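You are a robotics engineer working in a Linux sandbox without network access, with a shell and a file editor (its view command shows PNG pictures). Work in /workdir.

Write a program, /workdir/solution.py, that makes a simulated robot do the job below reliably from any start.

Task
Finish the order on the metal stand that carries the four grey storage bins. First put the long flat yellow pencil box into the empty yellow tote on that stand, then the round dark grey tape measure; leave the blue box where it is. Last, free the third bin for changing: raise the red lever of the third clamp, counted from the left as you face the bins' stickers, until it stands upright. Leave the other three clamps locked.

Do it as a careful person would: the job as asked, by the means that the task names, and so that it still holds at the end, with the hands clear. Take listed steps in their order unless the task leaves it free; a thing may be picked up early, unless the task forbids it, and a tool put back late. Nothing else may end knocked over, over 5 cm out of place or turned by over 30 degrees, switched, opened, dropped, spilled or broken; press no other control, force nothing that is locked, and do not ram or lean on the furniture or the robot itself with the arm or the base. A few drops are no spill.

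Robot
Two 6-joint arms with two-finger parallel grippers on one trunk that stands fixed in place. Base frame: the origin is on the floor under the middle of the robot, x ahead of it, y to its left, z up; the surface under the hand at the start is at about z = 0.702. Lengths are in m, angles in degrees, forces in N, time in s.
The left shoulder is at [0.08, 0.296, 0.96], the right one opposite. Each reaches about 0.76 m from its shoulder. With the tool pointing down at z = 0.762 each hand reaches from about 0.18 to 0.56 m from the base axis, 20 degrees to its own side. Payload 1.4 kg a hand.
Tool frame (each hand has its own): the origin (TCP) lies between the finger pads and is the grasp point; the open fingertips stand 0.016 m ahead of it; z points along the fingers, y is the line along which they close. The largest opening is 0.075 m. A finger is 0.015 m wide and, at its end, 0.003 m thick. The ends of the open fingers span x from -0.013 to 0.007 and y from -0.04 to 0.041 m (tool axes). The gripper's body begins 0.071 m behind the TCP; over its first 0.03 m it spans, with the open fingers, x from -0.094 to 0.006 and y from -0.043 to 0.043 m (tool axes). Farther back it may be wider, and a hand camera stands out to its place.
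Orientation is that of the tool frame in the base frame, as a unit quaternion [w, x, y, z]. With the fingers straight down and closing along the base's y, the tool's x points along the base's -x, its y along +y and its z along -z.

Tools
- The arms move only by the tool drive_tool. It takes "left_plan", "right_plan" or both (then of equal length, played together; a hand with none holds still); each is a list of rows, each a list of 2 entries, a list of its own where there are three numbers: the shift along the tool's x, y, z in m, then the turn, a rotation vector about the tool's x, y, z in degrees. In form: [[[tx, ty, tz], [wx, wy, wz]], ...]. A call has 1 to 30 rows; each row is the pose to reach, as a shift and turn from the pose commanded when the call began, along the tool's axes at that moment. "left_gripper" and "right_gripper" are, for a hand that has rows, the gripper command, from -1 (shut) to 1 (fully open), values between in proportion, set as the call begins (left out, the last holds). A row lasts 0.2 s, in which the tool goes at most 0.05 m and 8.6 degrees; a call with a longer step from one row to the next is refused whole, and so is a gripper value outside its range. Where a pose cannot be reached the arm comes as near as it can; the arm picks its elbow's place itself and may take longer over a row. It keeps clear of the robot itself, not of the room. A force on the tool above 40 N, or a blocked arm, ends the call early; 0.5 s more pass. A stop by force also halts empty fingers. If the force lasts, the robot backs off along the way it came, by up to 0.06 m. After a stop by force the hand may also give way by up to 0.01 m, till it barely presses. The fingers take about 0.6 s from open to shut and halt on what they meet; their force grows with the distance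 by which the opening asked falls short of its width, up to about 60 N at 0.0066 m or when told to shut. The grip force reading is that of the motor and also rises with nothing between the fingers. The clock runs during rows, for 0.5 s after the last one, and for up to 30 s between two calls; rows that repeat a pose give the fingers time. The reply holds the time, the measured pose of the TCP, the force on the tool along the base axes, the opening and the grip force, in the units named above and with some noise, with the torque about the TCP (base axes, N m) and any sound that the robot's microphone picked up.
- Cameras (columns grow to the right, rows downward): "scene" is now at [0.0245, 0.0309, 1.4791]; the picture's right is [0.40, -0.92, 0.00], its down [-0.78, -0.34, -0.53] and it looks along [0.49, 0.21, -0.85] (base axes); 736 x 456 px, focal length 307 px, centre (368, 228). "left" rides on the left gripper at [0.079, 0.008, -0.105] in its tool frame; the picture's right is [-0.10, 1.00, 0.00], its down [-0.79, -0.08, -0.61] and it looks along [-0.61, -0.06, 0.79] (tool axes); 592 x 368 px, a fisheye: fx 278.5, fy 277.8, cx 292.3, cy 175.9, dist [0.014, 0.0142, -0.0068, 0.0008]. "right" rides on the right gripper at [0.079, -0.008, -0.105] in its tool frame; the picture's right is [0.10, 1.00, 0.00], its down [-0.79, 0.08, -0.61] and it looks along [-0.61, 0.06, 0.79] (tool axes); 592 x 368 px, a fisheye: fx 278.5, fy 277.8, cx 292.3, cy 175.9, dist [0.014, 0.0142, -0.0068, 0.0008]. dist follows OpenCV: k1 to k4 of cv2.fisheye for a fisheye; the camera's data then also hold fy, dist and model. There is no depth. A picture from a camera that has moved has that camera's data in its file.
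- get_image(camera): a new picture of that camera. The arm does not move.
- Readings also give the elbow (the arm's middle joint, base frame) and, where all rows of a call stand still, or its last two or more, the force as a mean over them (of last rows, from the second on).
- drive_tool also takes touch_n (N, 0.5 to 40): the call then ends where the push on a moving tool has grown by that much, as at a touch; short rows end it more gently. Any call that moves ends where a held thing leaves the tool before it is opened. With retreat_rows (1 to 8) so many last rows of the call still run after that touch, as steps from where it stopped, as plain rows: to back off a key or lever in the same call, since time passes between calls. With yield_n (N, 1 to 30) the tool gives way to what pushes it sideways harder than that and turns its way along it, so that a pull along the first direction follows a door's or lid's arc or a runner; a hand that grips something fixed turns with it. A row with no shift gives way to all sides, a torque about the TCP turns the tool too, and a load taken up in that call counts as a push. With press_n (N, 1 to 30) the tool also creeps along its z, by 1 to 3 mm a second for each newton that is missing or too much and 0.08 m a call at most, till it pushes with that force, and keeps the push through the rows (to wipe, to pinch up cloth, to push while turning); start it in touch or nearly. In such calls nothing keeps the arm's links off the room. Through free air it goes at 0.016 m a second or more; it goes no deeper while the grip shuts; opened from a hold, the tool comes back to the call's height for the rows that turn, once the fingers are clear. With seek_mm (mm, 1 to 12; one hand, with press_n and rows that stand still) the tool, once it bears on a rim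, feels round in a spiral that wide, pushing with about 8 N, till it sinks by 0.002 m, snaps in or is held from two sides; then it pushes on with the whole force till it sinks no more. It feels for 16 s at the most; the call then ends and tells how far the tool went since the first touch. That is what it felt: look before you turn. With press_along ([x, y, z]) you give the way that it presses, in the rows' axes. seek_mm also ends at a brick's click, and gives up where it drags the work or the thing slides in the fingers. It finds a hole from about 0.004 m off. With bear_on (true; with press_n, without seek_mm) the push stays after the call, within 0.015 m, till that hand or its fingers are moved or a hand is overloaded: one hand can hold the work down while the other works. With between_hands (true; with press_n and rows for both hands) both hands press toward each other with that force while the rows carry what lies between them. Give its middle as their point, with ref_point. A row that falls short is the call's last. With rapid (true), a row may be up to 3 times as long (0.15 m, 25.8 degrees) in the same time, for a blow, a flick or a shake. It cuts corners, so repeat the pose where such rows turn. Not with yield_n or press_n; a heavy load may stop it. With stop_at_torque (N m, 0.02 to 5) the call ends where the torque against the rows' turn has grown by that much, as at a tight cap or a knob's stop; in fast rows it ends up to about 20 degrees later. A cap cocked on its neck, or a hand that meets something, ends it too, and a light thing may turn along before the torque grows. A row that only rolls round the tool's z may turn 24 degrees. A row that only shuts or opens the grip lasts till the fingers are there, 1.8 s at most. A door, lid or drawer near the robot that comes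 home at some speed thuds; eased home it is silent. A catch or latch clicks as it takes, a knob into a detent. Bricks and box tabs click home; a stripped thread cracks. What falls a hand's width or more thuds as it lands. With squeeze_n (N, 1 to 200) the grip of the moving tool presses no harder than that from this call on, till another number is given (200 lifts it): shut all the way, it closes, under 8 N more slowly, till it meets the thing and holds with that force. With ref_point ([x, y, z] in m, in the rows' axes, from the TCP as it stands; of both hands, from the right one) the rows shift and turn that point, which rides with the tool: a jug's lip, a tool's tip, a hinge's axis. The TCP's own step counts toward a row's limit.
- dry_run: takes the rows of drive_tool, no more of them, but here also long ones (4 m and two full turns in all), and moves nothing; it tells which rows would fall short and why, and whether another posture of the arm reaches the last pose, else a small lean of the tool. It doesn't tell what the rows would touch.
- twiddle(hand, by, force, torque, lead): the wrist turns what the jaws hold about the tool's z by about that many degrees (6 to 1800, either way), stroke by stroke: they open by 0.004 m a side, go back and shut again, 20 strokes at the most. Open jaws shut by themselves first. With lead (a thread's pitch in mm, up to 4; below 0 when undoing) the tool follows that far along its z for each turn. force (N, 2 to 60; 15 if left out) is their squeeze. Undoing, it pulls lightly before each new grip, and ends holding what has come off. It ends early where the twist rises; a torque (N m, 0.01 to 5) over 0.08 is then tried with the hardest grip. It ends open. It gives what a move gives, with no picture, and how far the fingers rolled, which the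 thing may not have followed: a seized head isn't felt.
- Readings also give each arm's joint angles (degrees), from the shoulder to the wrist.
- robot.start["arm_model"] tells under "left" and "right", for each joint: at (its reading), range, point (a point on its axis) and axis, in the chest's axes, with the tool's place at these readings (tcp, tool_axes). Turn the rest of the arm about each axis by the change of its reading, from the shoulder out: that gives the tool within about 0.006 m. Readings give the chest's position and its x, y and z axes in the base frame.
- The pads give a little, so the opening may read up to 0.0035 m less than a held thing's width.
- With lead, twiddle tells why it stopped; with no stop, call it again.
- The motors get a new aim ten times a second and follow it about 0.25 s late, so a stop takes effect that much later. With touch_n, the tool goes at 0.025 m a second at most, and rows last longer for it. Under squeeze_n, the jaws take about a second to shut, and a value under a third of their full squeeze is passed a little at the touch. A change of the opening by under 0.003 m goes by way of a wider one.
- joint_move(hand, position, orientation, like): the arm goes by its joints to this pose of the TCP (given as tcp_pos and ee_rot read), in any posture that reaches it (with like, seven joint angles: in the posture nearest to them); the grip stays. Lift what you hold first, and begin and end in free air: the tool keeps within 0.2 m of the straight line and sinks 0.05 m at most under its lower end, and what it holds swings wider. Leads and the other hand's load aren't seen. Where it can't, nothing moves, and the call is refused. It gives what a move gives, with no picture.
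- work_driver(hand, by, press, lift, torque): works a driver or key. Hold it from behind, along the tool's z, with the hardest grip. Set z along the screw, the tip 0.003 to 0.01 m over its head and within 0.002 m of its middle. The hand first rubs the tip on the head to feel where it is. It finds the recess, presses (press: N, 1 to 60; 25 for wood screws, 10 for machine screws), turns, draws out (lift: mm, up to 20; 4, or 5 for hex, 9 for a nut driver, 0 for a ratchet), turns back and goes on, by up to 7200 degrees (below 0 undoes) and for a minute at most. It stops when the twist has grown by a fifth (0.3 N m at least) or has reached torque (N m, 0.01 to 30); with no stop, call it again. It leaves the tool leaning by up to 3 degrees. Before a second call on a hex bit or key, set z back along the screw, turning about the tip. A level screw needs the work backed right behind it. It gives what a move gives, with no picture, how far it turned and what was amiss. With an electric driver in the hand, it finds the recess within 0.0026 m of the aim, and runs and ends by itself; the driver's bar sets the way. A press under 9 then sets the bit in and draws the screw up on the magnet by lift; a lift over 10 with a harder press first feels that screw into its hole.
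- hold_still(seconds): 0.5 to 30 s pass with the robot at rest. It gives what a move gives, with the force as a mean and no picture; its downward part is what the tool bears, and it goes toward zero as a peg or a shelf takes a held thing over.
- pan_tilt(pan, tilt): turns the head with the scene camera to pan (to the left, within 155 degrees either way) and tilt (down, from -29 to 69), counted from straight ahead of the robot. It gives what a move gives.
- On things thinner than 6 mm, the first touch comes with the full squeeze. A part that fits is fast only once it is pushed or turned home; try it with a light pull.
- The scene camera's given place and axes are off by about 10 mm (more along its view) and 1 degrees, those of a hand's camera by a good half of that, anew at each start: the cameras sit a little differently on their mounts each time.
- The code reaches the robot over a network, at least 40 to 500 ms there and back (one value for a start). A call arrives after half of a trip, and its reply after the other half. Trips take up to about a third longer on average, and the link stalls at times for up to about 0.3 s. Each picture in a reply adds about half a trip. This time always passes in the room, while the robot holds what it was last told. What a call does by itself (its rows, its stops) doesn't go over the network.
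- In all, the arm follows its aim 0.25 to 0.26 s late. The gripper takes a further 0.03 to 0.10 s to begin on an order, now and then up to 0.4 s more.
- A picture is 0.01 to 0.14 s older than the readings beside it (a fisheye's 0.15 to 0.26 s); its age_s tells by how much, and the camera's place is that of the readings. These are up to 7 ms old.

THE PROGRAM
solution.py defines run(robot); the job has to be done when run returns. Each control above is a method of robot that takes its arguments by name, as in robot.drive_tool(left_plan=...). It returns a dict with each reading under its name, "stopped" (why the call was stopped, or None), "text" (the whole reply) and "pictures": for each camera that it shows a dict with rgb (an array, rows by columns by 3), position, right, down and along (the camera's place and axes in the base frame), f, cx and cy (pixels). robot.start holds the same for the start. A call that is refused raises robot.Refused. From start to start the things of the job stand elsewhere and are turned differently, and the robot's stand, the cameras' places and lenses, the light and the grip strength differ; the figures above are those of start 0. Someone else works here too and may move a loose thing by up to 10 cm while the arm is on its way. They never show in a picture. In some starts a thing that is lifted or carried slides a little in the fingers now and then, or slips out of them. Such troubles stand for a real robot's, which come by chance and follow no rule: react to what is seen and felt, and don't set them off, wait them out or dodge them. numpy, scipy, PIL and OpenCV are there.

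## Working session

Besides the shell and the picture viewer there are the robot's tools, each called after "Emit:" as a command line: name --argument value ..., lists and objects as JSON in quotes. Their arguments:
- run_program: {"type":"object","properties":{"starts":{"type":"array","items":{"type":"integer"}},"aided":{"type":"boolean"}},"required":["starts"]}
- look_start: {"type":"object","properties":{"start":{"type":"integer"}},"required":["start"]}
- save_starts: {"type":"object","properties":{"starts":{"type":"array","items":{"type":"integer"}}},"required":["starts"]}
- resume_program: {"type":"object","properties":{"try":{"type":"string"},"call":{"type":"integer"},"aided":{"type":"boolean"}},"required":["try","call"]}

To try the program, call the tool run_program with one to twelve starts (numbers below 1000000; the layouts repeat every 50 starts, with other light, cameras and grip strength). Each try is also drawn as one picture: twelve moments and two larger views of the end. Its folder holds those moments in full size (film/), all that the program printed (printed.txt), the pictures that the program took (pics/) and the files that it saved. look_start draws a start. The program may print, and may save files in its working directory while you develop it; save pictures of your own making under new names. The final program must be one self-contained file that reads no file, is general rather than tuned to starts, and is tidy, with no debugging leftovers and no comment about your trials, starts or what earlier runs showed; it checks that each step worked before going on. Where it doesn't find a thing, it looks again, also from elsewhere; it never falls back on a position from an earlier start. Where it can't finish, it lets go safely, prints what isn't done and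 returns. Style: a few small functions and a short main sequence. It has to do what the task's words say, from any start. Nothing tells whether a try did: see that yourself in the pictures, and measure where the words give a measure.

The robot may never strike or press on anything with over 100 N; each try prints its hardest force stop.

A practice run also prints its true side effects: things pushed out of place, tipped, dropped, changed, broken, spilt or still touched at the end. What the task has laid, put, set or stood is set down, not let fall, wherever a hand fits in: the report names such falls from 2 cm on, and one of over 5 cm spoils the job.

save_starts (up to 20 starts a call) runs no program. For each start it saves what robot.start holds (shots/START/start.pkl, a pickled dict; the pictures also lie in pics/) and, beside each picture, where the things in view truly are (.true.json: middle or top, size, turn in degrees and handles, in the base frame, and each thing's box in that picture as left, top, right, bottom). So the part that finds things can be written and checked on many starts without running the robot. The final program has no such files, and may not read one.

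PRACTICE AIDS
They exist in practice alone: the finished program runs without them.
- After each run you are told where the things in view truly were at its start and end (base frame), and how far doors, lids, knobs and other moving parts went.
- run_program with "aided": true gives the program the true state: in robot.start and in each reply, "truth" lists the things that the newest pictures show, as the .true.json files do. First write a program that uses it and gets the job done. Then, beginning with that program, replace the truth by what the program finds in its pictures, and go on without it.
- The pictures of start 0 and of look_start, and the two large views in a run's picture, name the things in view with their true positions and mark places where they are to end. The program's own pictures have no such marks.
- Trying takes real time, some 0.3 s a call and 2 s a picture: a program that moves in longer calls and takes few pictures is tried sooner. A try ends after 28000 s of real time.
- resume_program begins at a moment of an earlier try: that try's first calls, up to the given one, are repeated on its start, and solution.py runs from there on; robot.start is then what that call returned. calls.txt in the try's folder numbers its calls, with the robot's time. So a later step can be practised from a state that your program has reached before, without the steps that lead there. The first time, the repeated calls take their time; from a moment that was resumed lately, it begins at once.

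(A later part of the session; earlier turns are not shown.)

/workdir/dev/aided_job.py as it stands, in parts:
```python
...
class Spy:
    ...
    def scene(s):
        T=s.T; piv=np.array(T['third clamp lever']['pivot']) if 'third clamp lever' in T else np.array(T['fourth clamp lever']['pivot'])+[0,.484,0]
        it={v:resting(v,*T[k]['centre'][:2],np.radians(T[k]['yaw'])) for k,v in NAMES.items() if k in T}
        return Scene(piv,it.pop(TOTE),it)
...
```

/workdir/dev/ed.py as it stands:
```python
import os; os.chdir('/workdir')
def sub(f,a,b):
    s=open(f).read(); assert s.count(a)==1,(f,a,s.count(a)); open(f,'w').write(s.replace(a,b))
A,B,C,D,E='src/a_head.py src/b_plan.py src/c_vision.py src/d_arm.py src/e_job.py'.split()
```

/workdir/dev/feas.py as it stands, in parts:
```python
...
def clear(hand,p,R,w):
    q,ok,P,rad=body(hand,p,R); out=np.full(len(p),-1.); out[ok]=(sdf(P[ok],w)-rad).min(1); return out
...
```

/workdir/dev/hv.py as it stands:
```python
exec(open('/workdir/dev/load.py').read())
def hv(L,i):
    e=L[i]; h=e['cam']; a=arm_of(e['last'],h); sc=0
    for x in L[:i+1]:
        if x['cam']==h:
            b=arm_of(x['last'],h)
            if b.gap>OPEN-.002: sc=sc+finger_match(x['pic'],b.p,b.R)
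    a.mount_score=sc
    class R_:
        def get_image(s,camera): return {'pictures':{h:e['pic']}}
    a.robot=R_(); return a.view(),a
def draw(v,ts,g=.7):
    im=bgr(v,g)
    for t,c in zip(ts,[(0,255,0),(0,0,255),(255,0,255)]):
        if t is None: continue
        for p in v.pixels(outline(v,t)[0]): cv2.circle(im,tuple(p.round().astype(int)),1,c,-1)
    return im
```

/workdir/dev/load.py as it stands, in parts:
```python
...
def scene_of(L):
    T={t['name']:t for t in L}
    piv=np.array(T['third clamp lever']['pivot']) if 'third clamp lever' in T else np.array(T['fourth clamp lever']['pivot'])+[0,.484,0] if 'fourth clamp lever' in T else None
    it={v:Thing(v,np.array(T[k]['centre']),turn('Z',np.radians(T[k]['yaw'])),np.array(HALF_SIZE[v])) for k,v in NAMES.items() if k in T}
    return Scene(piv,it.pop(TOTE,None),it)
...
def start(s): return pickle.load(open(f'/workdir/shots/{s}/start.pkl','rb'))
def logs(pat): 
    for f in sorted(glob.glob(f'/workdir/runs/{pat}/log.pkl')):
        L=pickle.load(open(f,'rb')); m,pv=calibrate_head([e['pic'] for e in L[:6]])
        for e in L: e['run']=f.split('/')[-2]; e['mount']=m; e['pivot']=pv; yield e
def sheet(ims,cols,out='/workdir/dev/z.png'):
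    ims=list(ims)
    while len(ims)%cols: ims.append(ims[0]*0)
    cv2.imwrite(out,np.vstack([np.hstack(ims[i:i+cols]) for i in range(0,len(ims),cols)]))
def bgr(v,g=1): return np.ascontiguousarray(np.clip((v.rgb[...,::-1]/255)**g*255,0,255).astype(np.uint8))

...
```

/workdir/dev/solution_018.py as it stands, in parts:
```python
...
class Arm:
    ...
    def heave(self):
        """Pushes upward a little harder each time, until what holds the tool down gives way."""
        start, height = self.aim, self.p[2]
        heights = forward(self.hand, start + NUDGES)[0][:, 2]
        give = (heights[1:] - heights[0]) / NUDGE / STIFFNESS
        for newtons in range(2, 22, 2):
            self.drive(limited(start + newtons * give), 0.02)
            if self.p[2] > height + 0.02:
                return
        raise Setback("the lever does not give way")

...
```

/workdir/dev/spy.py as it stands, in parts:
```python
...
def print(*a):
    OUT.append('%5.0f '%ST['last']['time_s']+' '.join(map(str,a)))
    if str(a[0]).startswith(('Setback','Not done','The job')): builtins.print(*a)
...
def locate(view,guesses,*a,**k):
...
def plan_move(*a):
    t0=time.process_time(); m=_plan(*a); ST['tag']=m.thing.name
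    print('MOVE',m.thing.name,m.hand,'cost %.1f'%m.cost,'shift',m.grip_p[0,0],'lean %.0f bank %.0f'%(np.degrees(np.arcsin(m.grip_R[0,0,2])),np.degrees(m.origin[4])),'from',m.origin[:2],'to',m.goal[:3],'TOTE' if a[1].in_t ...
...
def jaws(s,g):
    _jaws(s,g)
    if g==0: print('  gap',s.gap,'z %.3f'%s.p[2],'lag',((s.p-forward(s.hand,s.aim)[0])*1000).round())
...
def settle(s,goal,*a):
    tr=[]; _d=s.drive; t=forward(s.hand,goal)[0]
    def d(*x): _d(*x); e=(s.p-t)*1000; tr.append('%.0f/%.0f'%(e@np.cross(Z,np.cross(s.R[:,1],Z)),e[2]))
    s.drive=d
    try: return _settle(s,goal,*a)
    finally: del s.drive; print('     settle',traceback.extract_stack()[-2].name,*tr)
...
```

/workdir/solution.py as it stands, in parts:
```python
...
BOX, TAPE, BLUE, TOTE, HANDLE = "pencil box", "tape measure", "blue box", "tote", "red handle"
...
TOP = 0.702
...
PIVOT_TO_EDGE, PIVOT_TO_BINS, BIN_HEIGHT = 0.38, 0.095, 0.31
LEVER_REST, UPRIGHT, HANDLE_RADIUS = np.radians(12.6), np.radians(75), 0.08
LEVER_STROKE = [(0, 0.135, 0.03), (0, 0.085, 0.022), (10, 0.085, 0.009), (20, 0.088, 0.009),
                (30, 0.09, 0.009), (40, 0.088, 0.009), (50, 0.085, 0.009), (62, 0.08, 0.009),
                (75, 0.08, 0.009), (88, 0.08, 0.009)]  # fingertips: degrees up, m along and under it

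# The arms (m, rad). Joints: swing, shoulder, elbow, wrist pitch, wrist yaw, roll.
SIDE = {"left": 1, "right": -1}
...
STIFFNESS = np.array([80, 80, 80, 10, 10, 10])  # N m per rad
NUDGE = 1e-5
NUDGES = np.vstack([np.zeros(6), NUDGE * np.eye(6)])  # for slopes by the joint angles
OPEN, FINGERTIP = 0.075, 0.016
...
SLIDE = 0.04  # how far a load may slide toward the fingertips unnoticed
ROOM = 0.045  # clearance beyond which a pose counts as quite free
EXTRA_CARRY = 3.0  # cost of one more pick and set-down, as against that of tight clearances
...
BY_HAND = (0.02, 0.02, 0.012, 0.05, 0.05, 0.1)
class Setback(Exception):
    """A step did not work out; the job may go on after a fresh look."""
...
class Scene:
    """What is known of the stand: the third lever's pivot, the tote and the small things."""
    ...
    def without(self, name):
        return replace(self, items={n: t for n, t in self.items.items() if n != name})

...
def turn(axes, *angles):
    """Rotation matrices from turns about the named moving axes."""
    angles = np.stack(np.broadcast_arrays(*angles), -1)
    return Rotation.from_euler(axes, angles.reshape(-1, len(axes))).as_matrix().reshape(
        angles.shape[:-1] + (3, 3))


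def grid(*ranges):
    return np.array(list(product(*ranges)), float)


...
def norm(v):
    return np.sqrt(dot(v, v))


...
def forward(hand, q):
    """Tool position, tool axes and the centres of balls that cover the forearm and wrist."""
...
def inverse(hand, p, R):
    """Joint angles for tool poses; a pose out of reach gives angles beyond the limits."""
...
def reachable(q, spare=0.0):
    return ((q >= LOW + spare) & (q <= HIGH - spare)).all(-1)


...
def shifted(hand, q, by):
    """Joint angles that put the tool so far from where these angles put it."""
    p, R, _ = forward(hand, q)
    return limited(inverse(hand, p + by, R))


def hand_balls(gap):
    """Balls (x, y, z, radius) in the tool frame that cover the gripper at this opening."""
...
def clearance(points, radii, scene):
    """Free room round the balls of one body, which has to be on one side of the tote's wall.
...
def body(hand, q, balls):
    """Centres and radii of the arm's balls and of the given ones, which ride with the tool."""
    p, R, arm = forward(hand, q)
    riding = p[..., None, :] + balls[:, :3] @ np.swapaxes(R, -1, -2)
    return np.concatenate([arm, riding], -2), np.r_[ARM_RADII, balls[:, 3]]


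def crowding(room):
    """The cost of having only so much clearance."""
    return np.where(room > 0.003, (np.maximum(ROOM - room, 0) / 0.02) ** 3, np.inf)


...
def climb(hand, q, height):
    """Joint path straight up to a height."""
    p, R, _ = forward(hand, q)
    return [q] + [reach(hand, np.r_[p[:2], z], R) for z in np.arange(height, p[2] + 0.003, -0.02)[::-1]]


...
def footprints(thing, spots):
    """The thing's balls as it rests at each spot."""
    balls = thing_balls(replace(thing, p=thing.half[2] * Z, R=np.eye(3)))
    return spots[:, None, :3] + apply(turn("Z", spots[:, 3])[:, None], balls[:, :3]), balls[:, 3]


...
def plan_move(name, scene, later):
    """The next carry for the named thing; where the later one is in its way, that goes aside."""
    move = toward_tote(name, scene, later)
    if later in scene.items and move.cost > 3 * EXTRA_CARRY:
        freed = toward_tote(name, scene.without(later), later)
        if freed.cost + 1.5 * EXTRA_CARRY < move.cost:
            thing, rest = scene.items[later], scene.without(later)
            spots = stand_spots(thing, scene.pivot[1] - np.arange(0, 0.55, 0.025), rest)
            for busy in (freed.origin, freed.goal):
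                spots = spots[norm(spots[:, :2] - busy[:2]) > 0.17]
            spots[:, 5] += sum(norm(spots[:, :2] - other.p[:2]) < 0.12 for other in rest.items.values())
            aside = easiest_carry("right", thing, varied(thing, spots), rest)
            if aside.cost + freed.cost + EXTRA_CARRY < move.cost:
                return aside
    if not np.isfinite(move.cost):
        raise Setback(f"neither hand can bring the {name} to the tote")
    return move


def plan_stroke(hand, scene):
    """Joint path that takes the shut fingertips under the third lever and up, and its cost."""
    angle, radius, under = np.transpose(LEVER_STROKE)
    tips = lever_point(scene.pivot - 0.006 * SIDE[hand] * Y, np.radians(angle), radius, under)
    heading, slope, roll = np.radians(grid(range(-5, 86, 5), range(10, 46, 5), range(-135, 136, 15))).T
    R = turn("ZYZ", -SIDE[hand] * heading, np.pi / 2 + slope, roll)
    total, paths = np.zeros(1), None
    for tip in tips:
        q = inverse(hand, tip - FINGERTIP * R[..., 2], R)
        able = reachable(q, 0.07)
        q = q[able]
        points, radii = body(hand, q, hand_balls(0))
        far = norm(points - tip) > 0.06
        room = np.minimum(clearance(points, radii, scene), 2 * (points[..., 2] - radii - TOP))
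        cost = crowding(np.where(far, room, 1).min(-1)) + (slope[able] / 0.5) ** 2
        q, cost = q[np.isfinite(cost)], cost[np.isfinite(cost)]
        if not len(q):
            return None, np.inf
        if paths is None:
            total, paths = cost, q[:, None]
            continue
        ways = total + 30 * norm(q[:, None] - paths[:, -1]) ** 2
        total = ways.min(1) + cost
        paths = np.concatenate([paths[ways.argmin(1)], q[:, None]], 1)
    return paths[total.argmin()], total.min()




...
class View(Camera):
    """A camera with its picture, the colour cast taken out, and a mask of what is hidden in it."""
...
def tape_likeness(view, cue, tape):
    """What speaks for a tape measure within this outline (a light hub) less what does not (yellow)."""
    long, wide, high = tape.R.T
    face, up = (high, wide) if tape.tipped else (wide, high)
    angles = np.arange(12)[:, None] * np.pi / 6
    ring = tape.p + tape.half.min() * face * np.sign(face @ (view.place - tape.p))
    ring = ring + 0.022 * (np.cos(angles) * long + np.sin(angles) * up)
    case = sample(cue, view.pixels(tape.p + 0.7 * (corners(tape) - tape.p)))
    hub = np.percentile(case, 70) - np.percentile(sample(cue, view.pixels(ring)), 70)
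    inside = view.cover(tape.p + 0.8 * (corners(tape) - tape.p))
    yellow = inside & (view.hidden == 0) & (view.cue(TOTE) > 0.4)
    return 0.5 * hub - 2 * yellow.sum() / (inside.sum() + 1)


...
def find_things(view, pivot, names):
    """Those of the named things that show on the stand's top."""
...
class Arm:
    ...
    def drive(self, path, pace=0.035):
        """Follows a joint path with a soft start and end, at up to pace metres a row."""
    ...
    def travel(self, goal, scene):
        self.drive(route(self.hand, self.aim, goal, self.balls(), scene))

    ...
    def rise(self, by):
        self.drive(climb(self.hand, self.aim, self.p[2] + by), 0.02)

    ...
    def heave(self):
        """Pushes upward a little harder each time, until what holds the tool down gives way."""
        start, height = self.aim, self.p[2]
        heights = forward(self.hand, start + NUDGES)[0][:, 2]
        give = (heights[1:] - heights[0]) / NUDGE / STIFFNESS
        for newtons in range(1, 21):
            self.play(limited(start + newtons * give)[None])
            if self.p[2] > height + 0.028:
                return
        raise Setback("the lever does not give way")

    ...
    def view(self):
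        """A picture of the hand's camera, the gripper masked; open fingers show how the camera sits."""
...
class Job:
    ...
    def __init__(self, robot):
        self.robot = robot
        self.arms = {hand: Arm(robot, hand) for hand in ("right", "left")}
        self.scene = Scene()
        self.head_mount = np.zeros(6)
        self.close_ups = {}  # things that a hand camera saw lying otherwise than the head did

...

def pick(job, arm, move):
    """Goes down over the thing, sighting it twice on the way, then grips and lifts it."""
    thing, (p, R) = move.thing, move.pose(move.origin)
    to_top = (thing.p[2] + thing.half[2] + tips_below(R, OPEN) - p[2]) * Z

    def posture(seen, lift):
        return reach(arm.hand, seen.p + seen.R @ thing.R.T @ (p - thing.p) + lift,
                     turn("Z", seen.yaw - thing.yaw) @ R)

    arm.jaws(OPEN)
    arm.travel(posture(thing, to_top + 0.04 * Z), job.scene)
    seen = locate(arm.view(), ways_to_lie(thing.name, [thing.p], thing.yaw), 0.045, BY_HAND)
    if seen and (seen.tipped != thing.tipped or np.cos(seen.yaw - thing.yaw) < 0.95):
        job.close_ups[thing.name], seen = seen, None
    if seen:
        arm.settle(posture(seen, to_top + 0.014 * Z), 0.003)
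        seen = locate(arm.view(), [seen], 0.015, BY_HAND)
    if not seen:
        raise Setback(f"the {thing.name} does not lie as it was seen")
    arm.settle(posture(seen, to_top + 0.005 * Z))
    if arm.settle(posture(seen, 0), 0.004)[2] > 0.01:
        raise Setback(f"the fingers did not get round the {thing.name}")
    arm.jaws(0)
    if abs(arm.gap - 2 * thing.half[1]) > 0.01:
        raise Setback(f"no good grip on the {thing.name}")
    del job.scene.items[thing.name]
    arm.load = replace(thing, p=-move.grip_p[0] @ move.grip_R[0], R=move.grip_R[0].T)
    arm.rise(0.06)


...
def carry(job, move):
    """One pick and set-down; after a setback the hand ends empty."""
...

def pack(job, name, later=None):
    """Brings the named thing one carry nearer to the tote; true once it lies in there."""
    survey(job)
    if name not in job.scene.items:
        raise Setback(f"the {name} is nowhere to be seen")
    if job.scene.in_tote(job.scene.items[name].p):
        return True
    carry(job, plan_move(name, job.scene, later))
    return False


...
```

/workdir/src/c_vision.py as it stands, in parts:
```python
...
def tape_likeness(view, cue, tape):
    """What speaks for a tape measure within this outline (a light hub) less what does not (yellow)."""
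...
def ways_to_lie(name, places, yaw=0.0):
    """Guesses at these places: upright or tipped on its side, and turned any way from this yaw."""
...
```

```bash
cd /workdir && cat > /tmp/e.py <<'E'
exec(open('/workdir/dev/ed.py').read())
sub(D,'for newtons in range(1, 21):','for newtons in range(2, 22, 2):')
sub(D,'height + 0.028','height + 0.025')
sub(A,'''LEVER_STROKE = [(0, 0.135, 0.03), (0, 0.085, 0.022), (10, 0.085, 0.009), (20, 0.088, 0.009),
                (30, 0.09, 0.009), (40, 0.088, 0.009), (50, 0.085, 0.009), (62, 0.08, 0.009),
                (75, 0.08, 0.009), (88, 0.08, 0.009)]  # fingertips: degrees up, m along and under it
''','''LEVER_STROKE = [(0, 0.085, 0.022), (10, 0.085, 0.009), (20, 0.088, 0.009), (30, 0.09, 0.009),
                (40, 0.088, 0.009), (50, 0.085, 0.009), (62, 0.08, 0.009), (75, 0.08, 0.009),
                (88, 0.08, 0.009)]  # fingertips: degrees up, m along and under it
''')
sub(A,'''NUDGE = 1e-5
NUDGES = np.vstack([np.zeros(6), NUDGE * np.eye(6)])''','''NUDGE = 1e-5
NUDGES = np.vstack([np.zeros(6), NUDGE * np.eye(6)])''')
sub(A,'''ROOM = 0.045''','''PUSH = 0.07  # how far a thing that cannot be gripped where it lies is pushed
ROOM = 0.045''')
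sub(B,'''    total, paths = np.zeros(1), None
    for tip in tips:
''','''    entry = tips[0] - 0.05 * turn("Z", -SIDE[hand] * heading) @ X
    total, paths = np.zeros(1), None
    for tip in np.broadcast_arrays(entry, *tips):
''')
sub(B,'far = norm(points - tip) > 0.06','far = norm(points - tip[able, None]) > 0.06')
sub(B,'''    if not np.isfinite(move.cost):
        raise Setback(f"neither hand can bring the {name} to the tote")
    return move
''','''    return move


def plan_push(thing, scene):
    """The hand and the two postures between which shut fingertips push a thing into the open."""
    rest, options = scene.without(thing.name), []
    R = turn("ZYZ", *np.radians(grid(range(0, 360, 30), (130, 145, 160, 175), range(0, 360, 30))).T)
    for hand, angle in product(SIDE, np.radians(range(0, 360, 30))):
        way = turn("Z", thing.yaw + angle) @ X
        spots = np.array([np.r_[thing.p[:2] + d * way[:2], TOP, thing.yaw] for d in np.linspace(0, PUSH, 5)])
        points, radii = footprints(thing, spots)
        to_edge = points[..., 0] - radii - scene.pivot[0] + PIVOT_TO_EDGE
        room = np.minimum(clearance(points, radii, rest), to_edge).min(-1)
        if room.min() < min(room[0] - 0.015, 0.01) or to_edge[-1].min() < 0.01:
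            continue
        behind = 0.025 + 1 / np.abs(way @ thing.R / thing.half).max()
        tips = np.array([spots[0, :3] - behind * way, spots[-1, :3] - (behind - 0.02) * way]) + 0.008 * Z
        q = inverse(hand, tips[:, None] - FINGERTIP * R[..., 2], R)
        cost = np.where(reachable(q, 0.07).all(0), 2 * R[:, 2, 2] - 50 * min(room[-1], 0.1), np.inf)
        for postures, obstacles in zip(q, (scene, rest)):
            cost += 0.3 * crowding(clearance(*body(hand, postures, hand_balls(0)), obstacles).min(-1))
        options.append((cost.min() + np.sin(2 * angle) ** 2, hand, q[:, cost.argmin()]))
    cost, hand, path = min(options, key=lambda option: option[0], default=(np.inf, None, None))
    if not np.isfinite(cost):
        raise Setback(f"neither hand gets at the {thing.name}")
    return hand, path
''')
sub(E,'''        self.close_ups = {}''','''        self.misses = 0  # picks in a row that failed
        self.close_ups = {}''')
sub(E,'''    try:
        pick(job, arm, move)
''','''    try:
        job.misses += 1
        pick(job, arm, move)
        job.misses = 0
''')
sub(E,'''def pack(job''','''def push_free(job, thing):
    """Pushes a thing that cannot be gripped where it lies into the open."""
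    job.misses = 0
    hand, path = plan_push(thing, job.scene)
    arm = job.arms[hand]
    arm.jaws(0)
    arm.travel(climb(hand, path[0], TOP + 0.11)[-1], job.scene)
    seen = locate(arm.view(), [thing], 0.03, BY_HAND)
    if seen:
        path = shifted(hand, path, (seen.p - thing.p) * (1, 1, 0))
    if arm.settle(path[0], 0.004)[2] < 0.015:
        arm.drive(path, 0.008)
        arm.drive(path[0] + 0.75 * (path[1] - path[0]))
    arm.rise(0.08)


def pack(job''')
sub(E,'''    carry(job, plan_move(name, job.scene, later))
''','''    move = plan_move(name, job.scene, later)
    if np.isfinite(move.cost) and job.misses < 3:
        carry(job, move)
    else:
        push_free(job, move.thing)
''')
E
python3 /tmp/e.py; cat >> dev/spy.py <<'E'
_pp=plan_push
def plan_push(t,s):
    t0=time.process_time(); h,p=_pp(t,s); print('PUSH',h,t.p,*forward(h,p)[0],forward(h,p)[1][0,:,2],'%.1fs'%(time.process_time()-t0)); return h,p
_run1=run
def run(real):
    for c in ('left','right','scene'):
        if c not in real.start.setdefault('pictures',{}):
            r=real.get_image(camera=c); real.start['pictures'][c]=r['pictures'][c]; real.start['truth']=real.start.get('truth',[])+r['truth']
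    _run1(real)
E
cat src/[a-e]_*.py dev/spy.py > solution.py; awk '$2>245 && $2<258' runs/025_start84/calls.txt | tr '\n' ';'
cat > /tmp/b.py <<'E'
exec(open('/workdir/dev/hv.py').read())
L=list(logs('025_start84')); e=L[-1]; v=View(e['pic'],e['mount'])
f=find_things(v,e['pivot'],[TOTE,BLUE,TAPE]); S=Scene(e['pivot'],f.pop(TOTE),f)
t0=time.time(); h,p=plan_push(f[TAPE],S); print(h,f[TAPE].p,forward(h,p)[0],time.time()-t0)
for f in sorted(glob.glob('/workdir/runs/0[12][5679]*/log.pkl')):
    S=scene_of(pickle.load(open(f,'rb'))[-1]['T'].values())
    p,c=plan_stroke('right',S); z=forward('right',p)[1][:,:,2]
    print(f.split('/')[-2][9:],'%.0f'%c,np.degrees(np.arctan2(z[:3,1],z[:3,0])).round(),np.degrees(np.arcsin(-z[:3,2])).round(),end='; ')
E
python3 /tmp/b.py
```

```text
154 246.2 s drive_tool;155 252.2 s drive_tool;156 253.1 s joint_move;157 254.2 s pan_tilt;158 254.3 s get_image;159 255.7 s pan_tilt;160 255.8 s get_image;right [ 0.41  -0.401  0.718] [[ 0.407 -0.341  0.726]
 [ 0.41  -0.431  0.726]] 0.05889892578125
0 9 [45. 40. 40.] [25. 20. 15.]; 1 8 [35. 35. 35.] [25. 20. 15.]; 15 8 [35. 35. 35.] [25. 20. 15.]; 17 8 [35. 35. 35.] [25. 20. 15.]; 18 9 [45. 40. 40.] [25. 20. 15.]; 20 8 [55. 50. 50.] [25. 20. 15.]; 21 9 [50. 45. 45.] [25. 20. 15.]; 22 8 [35. 35. 35.] [25. 20. 15.]; 23 9 [50. 45. 45.] [25. 20. 15.]; 24 15 [65. 60. 65.] [30. 30. 20.]; 25 8 [35. 35. 35.] [25. 20. 15.]; 5 8 [35. 35. 35.] [25. 20. 15.]; 20 8 [55. 50. 50.] [25. 20. 15.]; 26 9 [50. 45. 45.] [25. 20. 15.]; 27 9 [50. 45. 45.] [25. 20. 15.]; 28 8 [35. 35. 35.] [25. 20. 15.]; 29 8 [35. 35. 35.] [25. 20. 15.]; 52 9 [50. 45. 45.] [25. 20. 15.]; 57 7 [35. 35. 35.] [25. 20. 15.]; 60 9 [55. 55. 55.] [25. 20. 15.]; 62 9 [50. 45. 45.] [25. 20. 15.]; 69 9 [55. 50. 50.] [25. 20. 15.]; 35 10 [60. 55. 55.]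 [25. 20. 15.]; 37 8 [35. 35. 35.] [25. 20. 15.]; 38 8 [30. 30. 30.] [30. 25. 20.]; 35 10 [60. 55. 55.] [25. 20. 15.]; 80 10 [55. 50. 50.] [25. 20. 15.]; 81 12 [70. 70. 70.] [25. 20. 15.]; 83 8 [40. 40. 40.] [25. 20. 15.]; 84 9 [40. 40. 40.] [25. 20. 15.]; 86 10 [55. 50. 50.] [25. 20. 15.]; 88 8 [30. 30. 30.] [30. 25. 20.]; 89 9 [50. 45. 45.] [25. 20. 15.]; 
```

```bash
cd /workdir && grep -c "plan_push\|push_free" src/*.py solution.py && cat src/[a-e]_*.py dev/spy.py | cmp - solution.py && echo same
```

```text
src/a_head.py:0
src/b_plan.py:1
src/c_vision.py:0
src/d_arm.py:0
src/e_job.py:3
solution.py:6
same
```

Emit:
resume_program --try "025_start84" --call 156 --aided true

```text
start 84: the program ran to its end; ended at 556 s after 183 calls; force stops 0; side effects: none; picture: runs/028_start84/film.png
truly, at the start (base frame, m): pencil box middle [0.423, -0.204, 0.714], turned -171.0 degrees; spare tote middle [0.581, 0.099, 0.822], turned 177.0 degrees; tape measure middle [0.379, -0.116, 0.735], turned 155.0 degrees; third clamp lever middle [0.64, -0.122, 0.743], turned to -0.0 degrees (shut 0.0, open 100.0); stationery box middle [0.47, -0.357, 0.724], turned -90.0 degrees; second clamp lever middle [0.64, 0.354, 0.743], turned to -0.0 degrees (shut 0.0, open 100.0); fourth clamp lever middle [0.64, -0.606, 0.743], turned to -0.0 degrees (shut 0.0, open 100.0); third clamp plunger middle [0.747, -0.122, 0.73], slid to 0.0004 (shut -0.001, open 0.024)
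truly, at the end (base frame, m): pencil box middle [0.572, 0.084, 0.718], turned 120.0 degrees; spare tote middle [0.581, 0.099, 0.822], turned 177.0 degrees; tape measure middle [0.611, 0.167, 0.732], turned 60.0 degrees; third clamp lever middle [0.723, -0.122, 0.787], turned to 99.2 degrees (shut 0.0, open 100.0)
truly, parts that move: third clamp lever turns from 0 (shut) to 100 (open) degrees: -0 at the start, -0 to 99.2 on the way, 99.2 at the end; second clamp lever turns from 0 (shut) to 100 (open) degrees: -0 at the start, -0 to -0 on the way, -0 at the end; fourth clamp lever turns from 0 (shut) to 100 (open) degrees: -0 at the start, -0 to -0 on the way, -0 at the end; third clamp plunger slides from -1 (shut) to 24 (open) mm: 0.4 at the start, 0.3 to 21.8 on the way, 21.8 at the end; third clamp tip slides from 0 (shut) to 5 (open) mm: 2 at the start, -0 to 2.1 on the way, -0 at the end; fourth clamp plunger slides from -1 (shut) to 24 (open) mm: 0.4 at the start, 0.4 to 0.4 on the way, 0.4 at the end; fourth clamp tip slides from 0 (shut) to 5 (open) mm: 2 at the start, 2 to 2 on the way, 2 at the end; second clamp tip slides from 0 (shut) to 5 (open) mm: 2 at the start, 2 to 2 on the way, 2 at the end
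Setback: the tape measure does not lie as it was seen
Setback: the tape measure does not lie as it was seen
Setback: the tape measure does not lie as it was seen
Setback: the tape measure does not show where it was set down
The job is done.
```

```bash
cd /workdir && cat src/[a-e]_*.py > solution.py; grep -v "anchor\|settle" runs/028_start84/out.txt | cut -c1-130; cat > /tmp/b.py <<'E'
exec(open('/workdir/dev/hv.py').read())
L=list(logs('028_start84')); ims=[]
for i,e in enumerate(L):
    if e['cam']!='scene' and i>8 and 'lever ' not in e['tag']:
        im=cv2.resize(bgr(View(e['pic']),.7),(296,184),interpolation=cv2.INTER_AREA); cv2.putText(im,str(i),(5,20),0,.7,(0,0,255),2); ims.append(im)
sheet(ims,4)
E
python3 /tmp/b.py
```

```text
  272   #6 s penc 0.07 NONE
  272   #6 s tape 0.92 d[ -2.  -6. -20.] 10* true [0.413, -0.395, 0.738] 81.0 39
  274   #7 s tape 0.69 d[  5.  -3. -20.] -68* true [0.413, -0.395, 0.738] 81.0 39
  286   #8 l penc 0.89 d[-1. -3. -6.] -1 true [0.572, 0.084, 0.718] 119.0 0
  286   #8 l tape 0.00 NONE
  295   #10 s tape 0.93 d[ -3.  -6. -20.] 10* true [0.413, -0.395, 0.738] 81.0 39
  295 MOVE tape measure left cost inf shift 0.0 lean 35 bank -18 from [ 0.41  -0.401] to [0.612 0.172 0.707] TOTE 1s
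  295 PUSH right [ 0.41  -0.401  0.718] [ 0.408 -0.341  0.726] [ 0.409 -0.431  0.726] [ 0.087  0.    -0.996] 0.1s
  299   gap 0.0001 z 1.047 lag [-0.  1.  0.]
  304   #11 r tape 0.38 NONE
  322 MOVE tape measure right cost 8.7 shift 0.0 lean 0 bank 0 from [ 0.419 -0.469] to [ 0.41  -0.21   0.702]  1s
  328   #14 r tape 0.93 d[-16.  -0.   2.] 6 true [0.418, -0.469, 0.718] 95.0 90
  332 Setback: the tape measure does not lie as it was seen
  339 MOVE tape measure right cost 7.0 shift 0.0 lean 28 bank 0 from [ 0.419 -0.469] to [ 0.39  -0.135  0.702]  1s
  345   #17 r tape 0.56 d[-6.  0. -3.] 4* true [0.418, -0.469, 0.718] 95.0 90
  349 Setback: the tape measure does not lie as it was seen
  355 MOVE tape measure right cost 8.9 shift 0.0 lean -7 bank 0 from [ 0.419 -0.469] to [ 0.41  -0.21   0.702]  1s
  361   #20 r tape 0.93 d[-18.   1.   6.] 2 true [0.418, -0.469, 0.718] 95.0 90
  365 Setback: the tape measure does not lie as it was seen
  372 MOVE tape measure right cost 7.3 shift 0.0 lean 28 bank -5 from [ 0.419 -0.469] to [ 0.39  -0.135  0.702]  1s
  372 PUSH right [ 0.419 -0.469  0.735] [ 0.407 -0.406  0.725] [ 0.418 -0.496  0.725] [ 0.296 -0.171 -0.94 ] 0.2s
  377   gap 0.0 z 1.045 lag [ 1. -1. -2.]
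  381   #23 r tape 0.21 NONE
  398 MOVE tape measure right cost 8.8 shift 0.0 lean 0 bank 0 from [ 0.419 -0.532] to [ 0.41  -0.21   0.702]  1s
  407   #26 r tape 0.94 d[-2. -1. -3.] 1* true [0.419, -0.532, 0.718] 83.0 90
  410   #27 r tape 0.88 d[-1. -0. -3.] 2* true [0.419, -0.532, 0.718] 83.0 90
  416   gap 0.0668 z 0.723 lag [ 1. -1.  3.]
  419      load [-1. -0.  2.] tilt 93
  436   #29 r tape 0.45 d[ 1.  3. -7.] 0* true [0.409, -0.215, 0.718] -82.0 90
  445 MOVE tape measure left cost 5.4 shift 0.0 lean 35 bank 0 from [ 0.409 -0.215] to [0.612 0.172 0.707] TOTE 1s
  457   #32 l tape 1.06 d[  4. -12.   0.] -1* true [0.409, -0.215, 0.718] -82.0 90
  462   #33 l tape 0.94 d[  2. -13.   3.] -2* true [0.409, -0.215, 0.718] -82.0 90
  470   gap 0.067 z 0.726 lag [ 3. -3.  9.]
  474      load [13. -1. -5.] tilt 88
  480      load [ 6.  1. -4.] tilt 71
  491   #36 l tape 0.17 NONE
  495 Setback: the tape measure does not show where it was set down
  519   #40 l tape 0.74 d[ 1. -4.  4.] -4* true [0.611, 0.167, 0.732] 60.0 99
  529   gap 0.0 z 1.045 lag [ 0. -0. -2.]
  535   #43 r red  0.96 at [ 0.623 -0.12   0.744] -0 up 0.18
  535   HANDLE [ 2.  2. -0.] -2 true -0.0
  543   heave [-67.  10.  61.]
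  548   #44 r red  0.78 at [ 0.732 -0.121  0.8  ] 153 up 1.00
  548   HANDLE [-1.  1. -2.] 102 true 99.2
  556 The job is done.
```

View /workdir/dev/z.png

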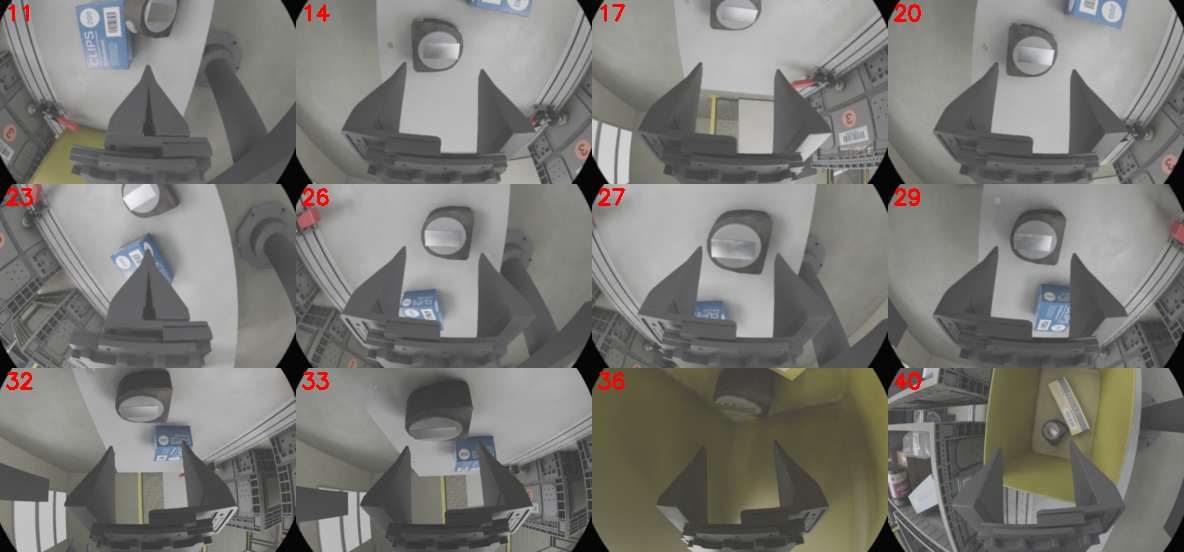

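```bash
cd /workdir && cat > /tmp/b.py <<'E'
exec(open('/workdir/dev/hv.py').read())
from multiprocessing import Pool
_f=fit; F=[]
def fit(v,c,*a):
    t=_f(v,c,*a); h=tape_likeness(v,c,t); face=t.R[:,2 if t.tipped else 1]; s=v.place-t.p
    F.append((t.tipped,t.share-h,h,abs(face@s)/norm(s),t.p)); return t
def one(d):
    L=list(logs(d)); out=[]
    for i,e in enumerate(L):
        if e['cam']!='scene' and e['tag']=='pick tape measure' and L[i-1]['tag']!=e['tag']:
            t=scene_of(e['T'].values()).items[TAPE]; v,a=hv(L,i); F.clear()
            locate(v,ways_to_lie(TAPE,[t.p],t.yaw),.045,BY_HAND); out.append((d,i,e['T'][TAPE]['tilt']>60,t.p,list(F)))
    return out
ds=[f.split('/')[-2] for f in sorted(glob.glob('/workdir/runs/0[12][36789]*/log.pkl'))]
with Pool(2) as p: R=sum(p.map(one,ds,1),[])
pickle.dump(R,open('/tmp/R.pkl','wb'))
E
OMP_NUM_THREADS=1 OPENBLAS_NUM_THREADS=1 python3 /tmp/b.py; cat > /tmp/c.py <<'E'
import pickle,numpy as np
R=pickle.load(open('/tmp/R.pkl','rb'))
for name,sc in (('now',lambda f:f[1]+f[2]),('cos',lambda f:f[1]+f[2]*min(1,1.5*f[3])),('cap',lambda f:f[1]+min(f[2],.1+.4*f[3]))):
    print(name)
    for tip in (False,True):
        r=np.array([[max(sc(f) for f in F if f[0]==tip),max(sc(f) for f in F if f[0]!=tip)] for d,i,t,p,F in R if t==tip])
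        print('  tipped',tip,len(r),'true',np.percentile(r[:,0],[0,10,50]).round(2),'margin',np.sort(r[:,0]-r[:,1])[:7].round(2))
for d,i,t,p,F in R:
    if t: print(d,i,[np.round(max((f for f in F if f[0]==k),key=lambda f:f[1]+f[2])[1:4],2) for k in (False,True)])
E
python3 /tmp/c.py
```

```text
now
  tipped False 77 true [0.61 0.69 0.75] margin [0.15 0.15 0.16 0.17 0.17 0.19 0.19]
  tipped True 5 true [0.57 0.71 0.93] margin [0.02 0.07 0.09 0.21 0.73]
cos
  tipped False 77 true [0.55 0.66 0.72] margin [0.09 0.13 0.14 0.15 0.15 0.15 0.15]
  tipped True 5 true [0.57 0.71 0.93] margin [0.19 0.35 0.35 0.35 0.7 ]
cap
  tipped False 77 true [0.61 0.69 0.75] margin [0.15 0.15 0.16 0.17 0.17 0.19 0.19]
  tipped True 5 true [0.57 0.71 0.93] margin [0.21 0.26 0.26 0.26 0.72]
028_start84 14 [array([0.54, 0.32, 0.09]), array([0.74, 0.19, 0.94])]
028_start84 17 [array([ 0.43, -0.07,  0.53]), array([0.54, 0.03, 0.85])]
028_start84 20 [array([0.55, 0.36, 0.03]), array([0.74, 0.19, 0.97])]
028_start84 26 [array([0.54, 0.32, 0.12]), array([0.76, 0.18, 0.93])]
028_start84 32 [array([ 0.5 , -0.16,  0.75]), array([0.7 , 0.37, 0.64])]
```

```bash
cd /workdir && cat > /tmp/e.py <<'E'
exec(open('/workdir/dev/ed.py').read())
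sub(C,'''    ring = tape.p + tape.half.min() * face * np.sign(face @ (view.place - tape.p))
''','''    facing = face @ (view.place - tape.p) / norm(view.place - tape.p)
    ring = tape.p + tape.half.min() * face * np.sign(facing)
''')
sub(C,'return 0.5 * hub - 2','return min(0.5 * hub, 0.1 + 0.4 * abs(facing)) - 2')
sub(E,'''    arm.travel(climb(hand, path[0], TOP + 0.11)[-1], job.scene)
''','''    arm.travel(climb(hand, path.mean(0), TOP + 0.13)[-1], job.scene)
''')
sub(E,'''    if arm.settle(path[0], 0.004)[2] < 0.015:
''','''    arm.drive(climb(hand, path[0], TOP + 0.11)[::-1], 0.015)
    if arm.settle(path[0], 0.004)[2] < 0.015:
''')
E
python3 /tmp/e.py; cat src/[a-e]_*.py dev/spy.py > solution.py; python3 -c "import solution"
```

```text
(no output)
```

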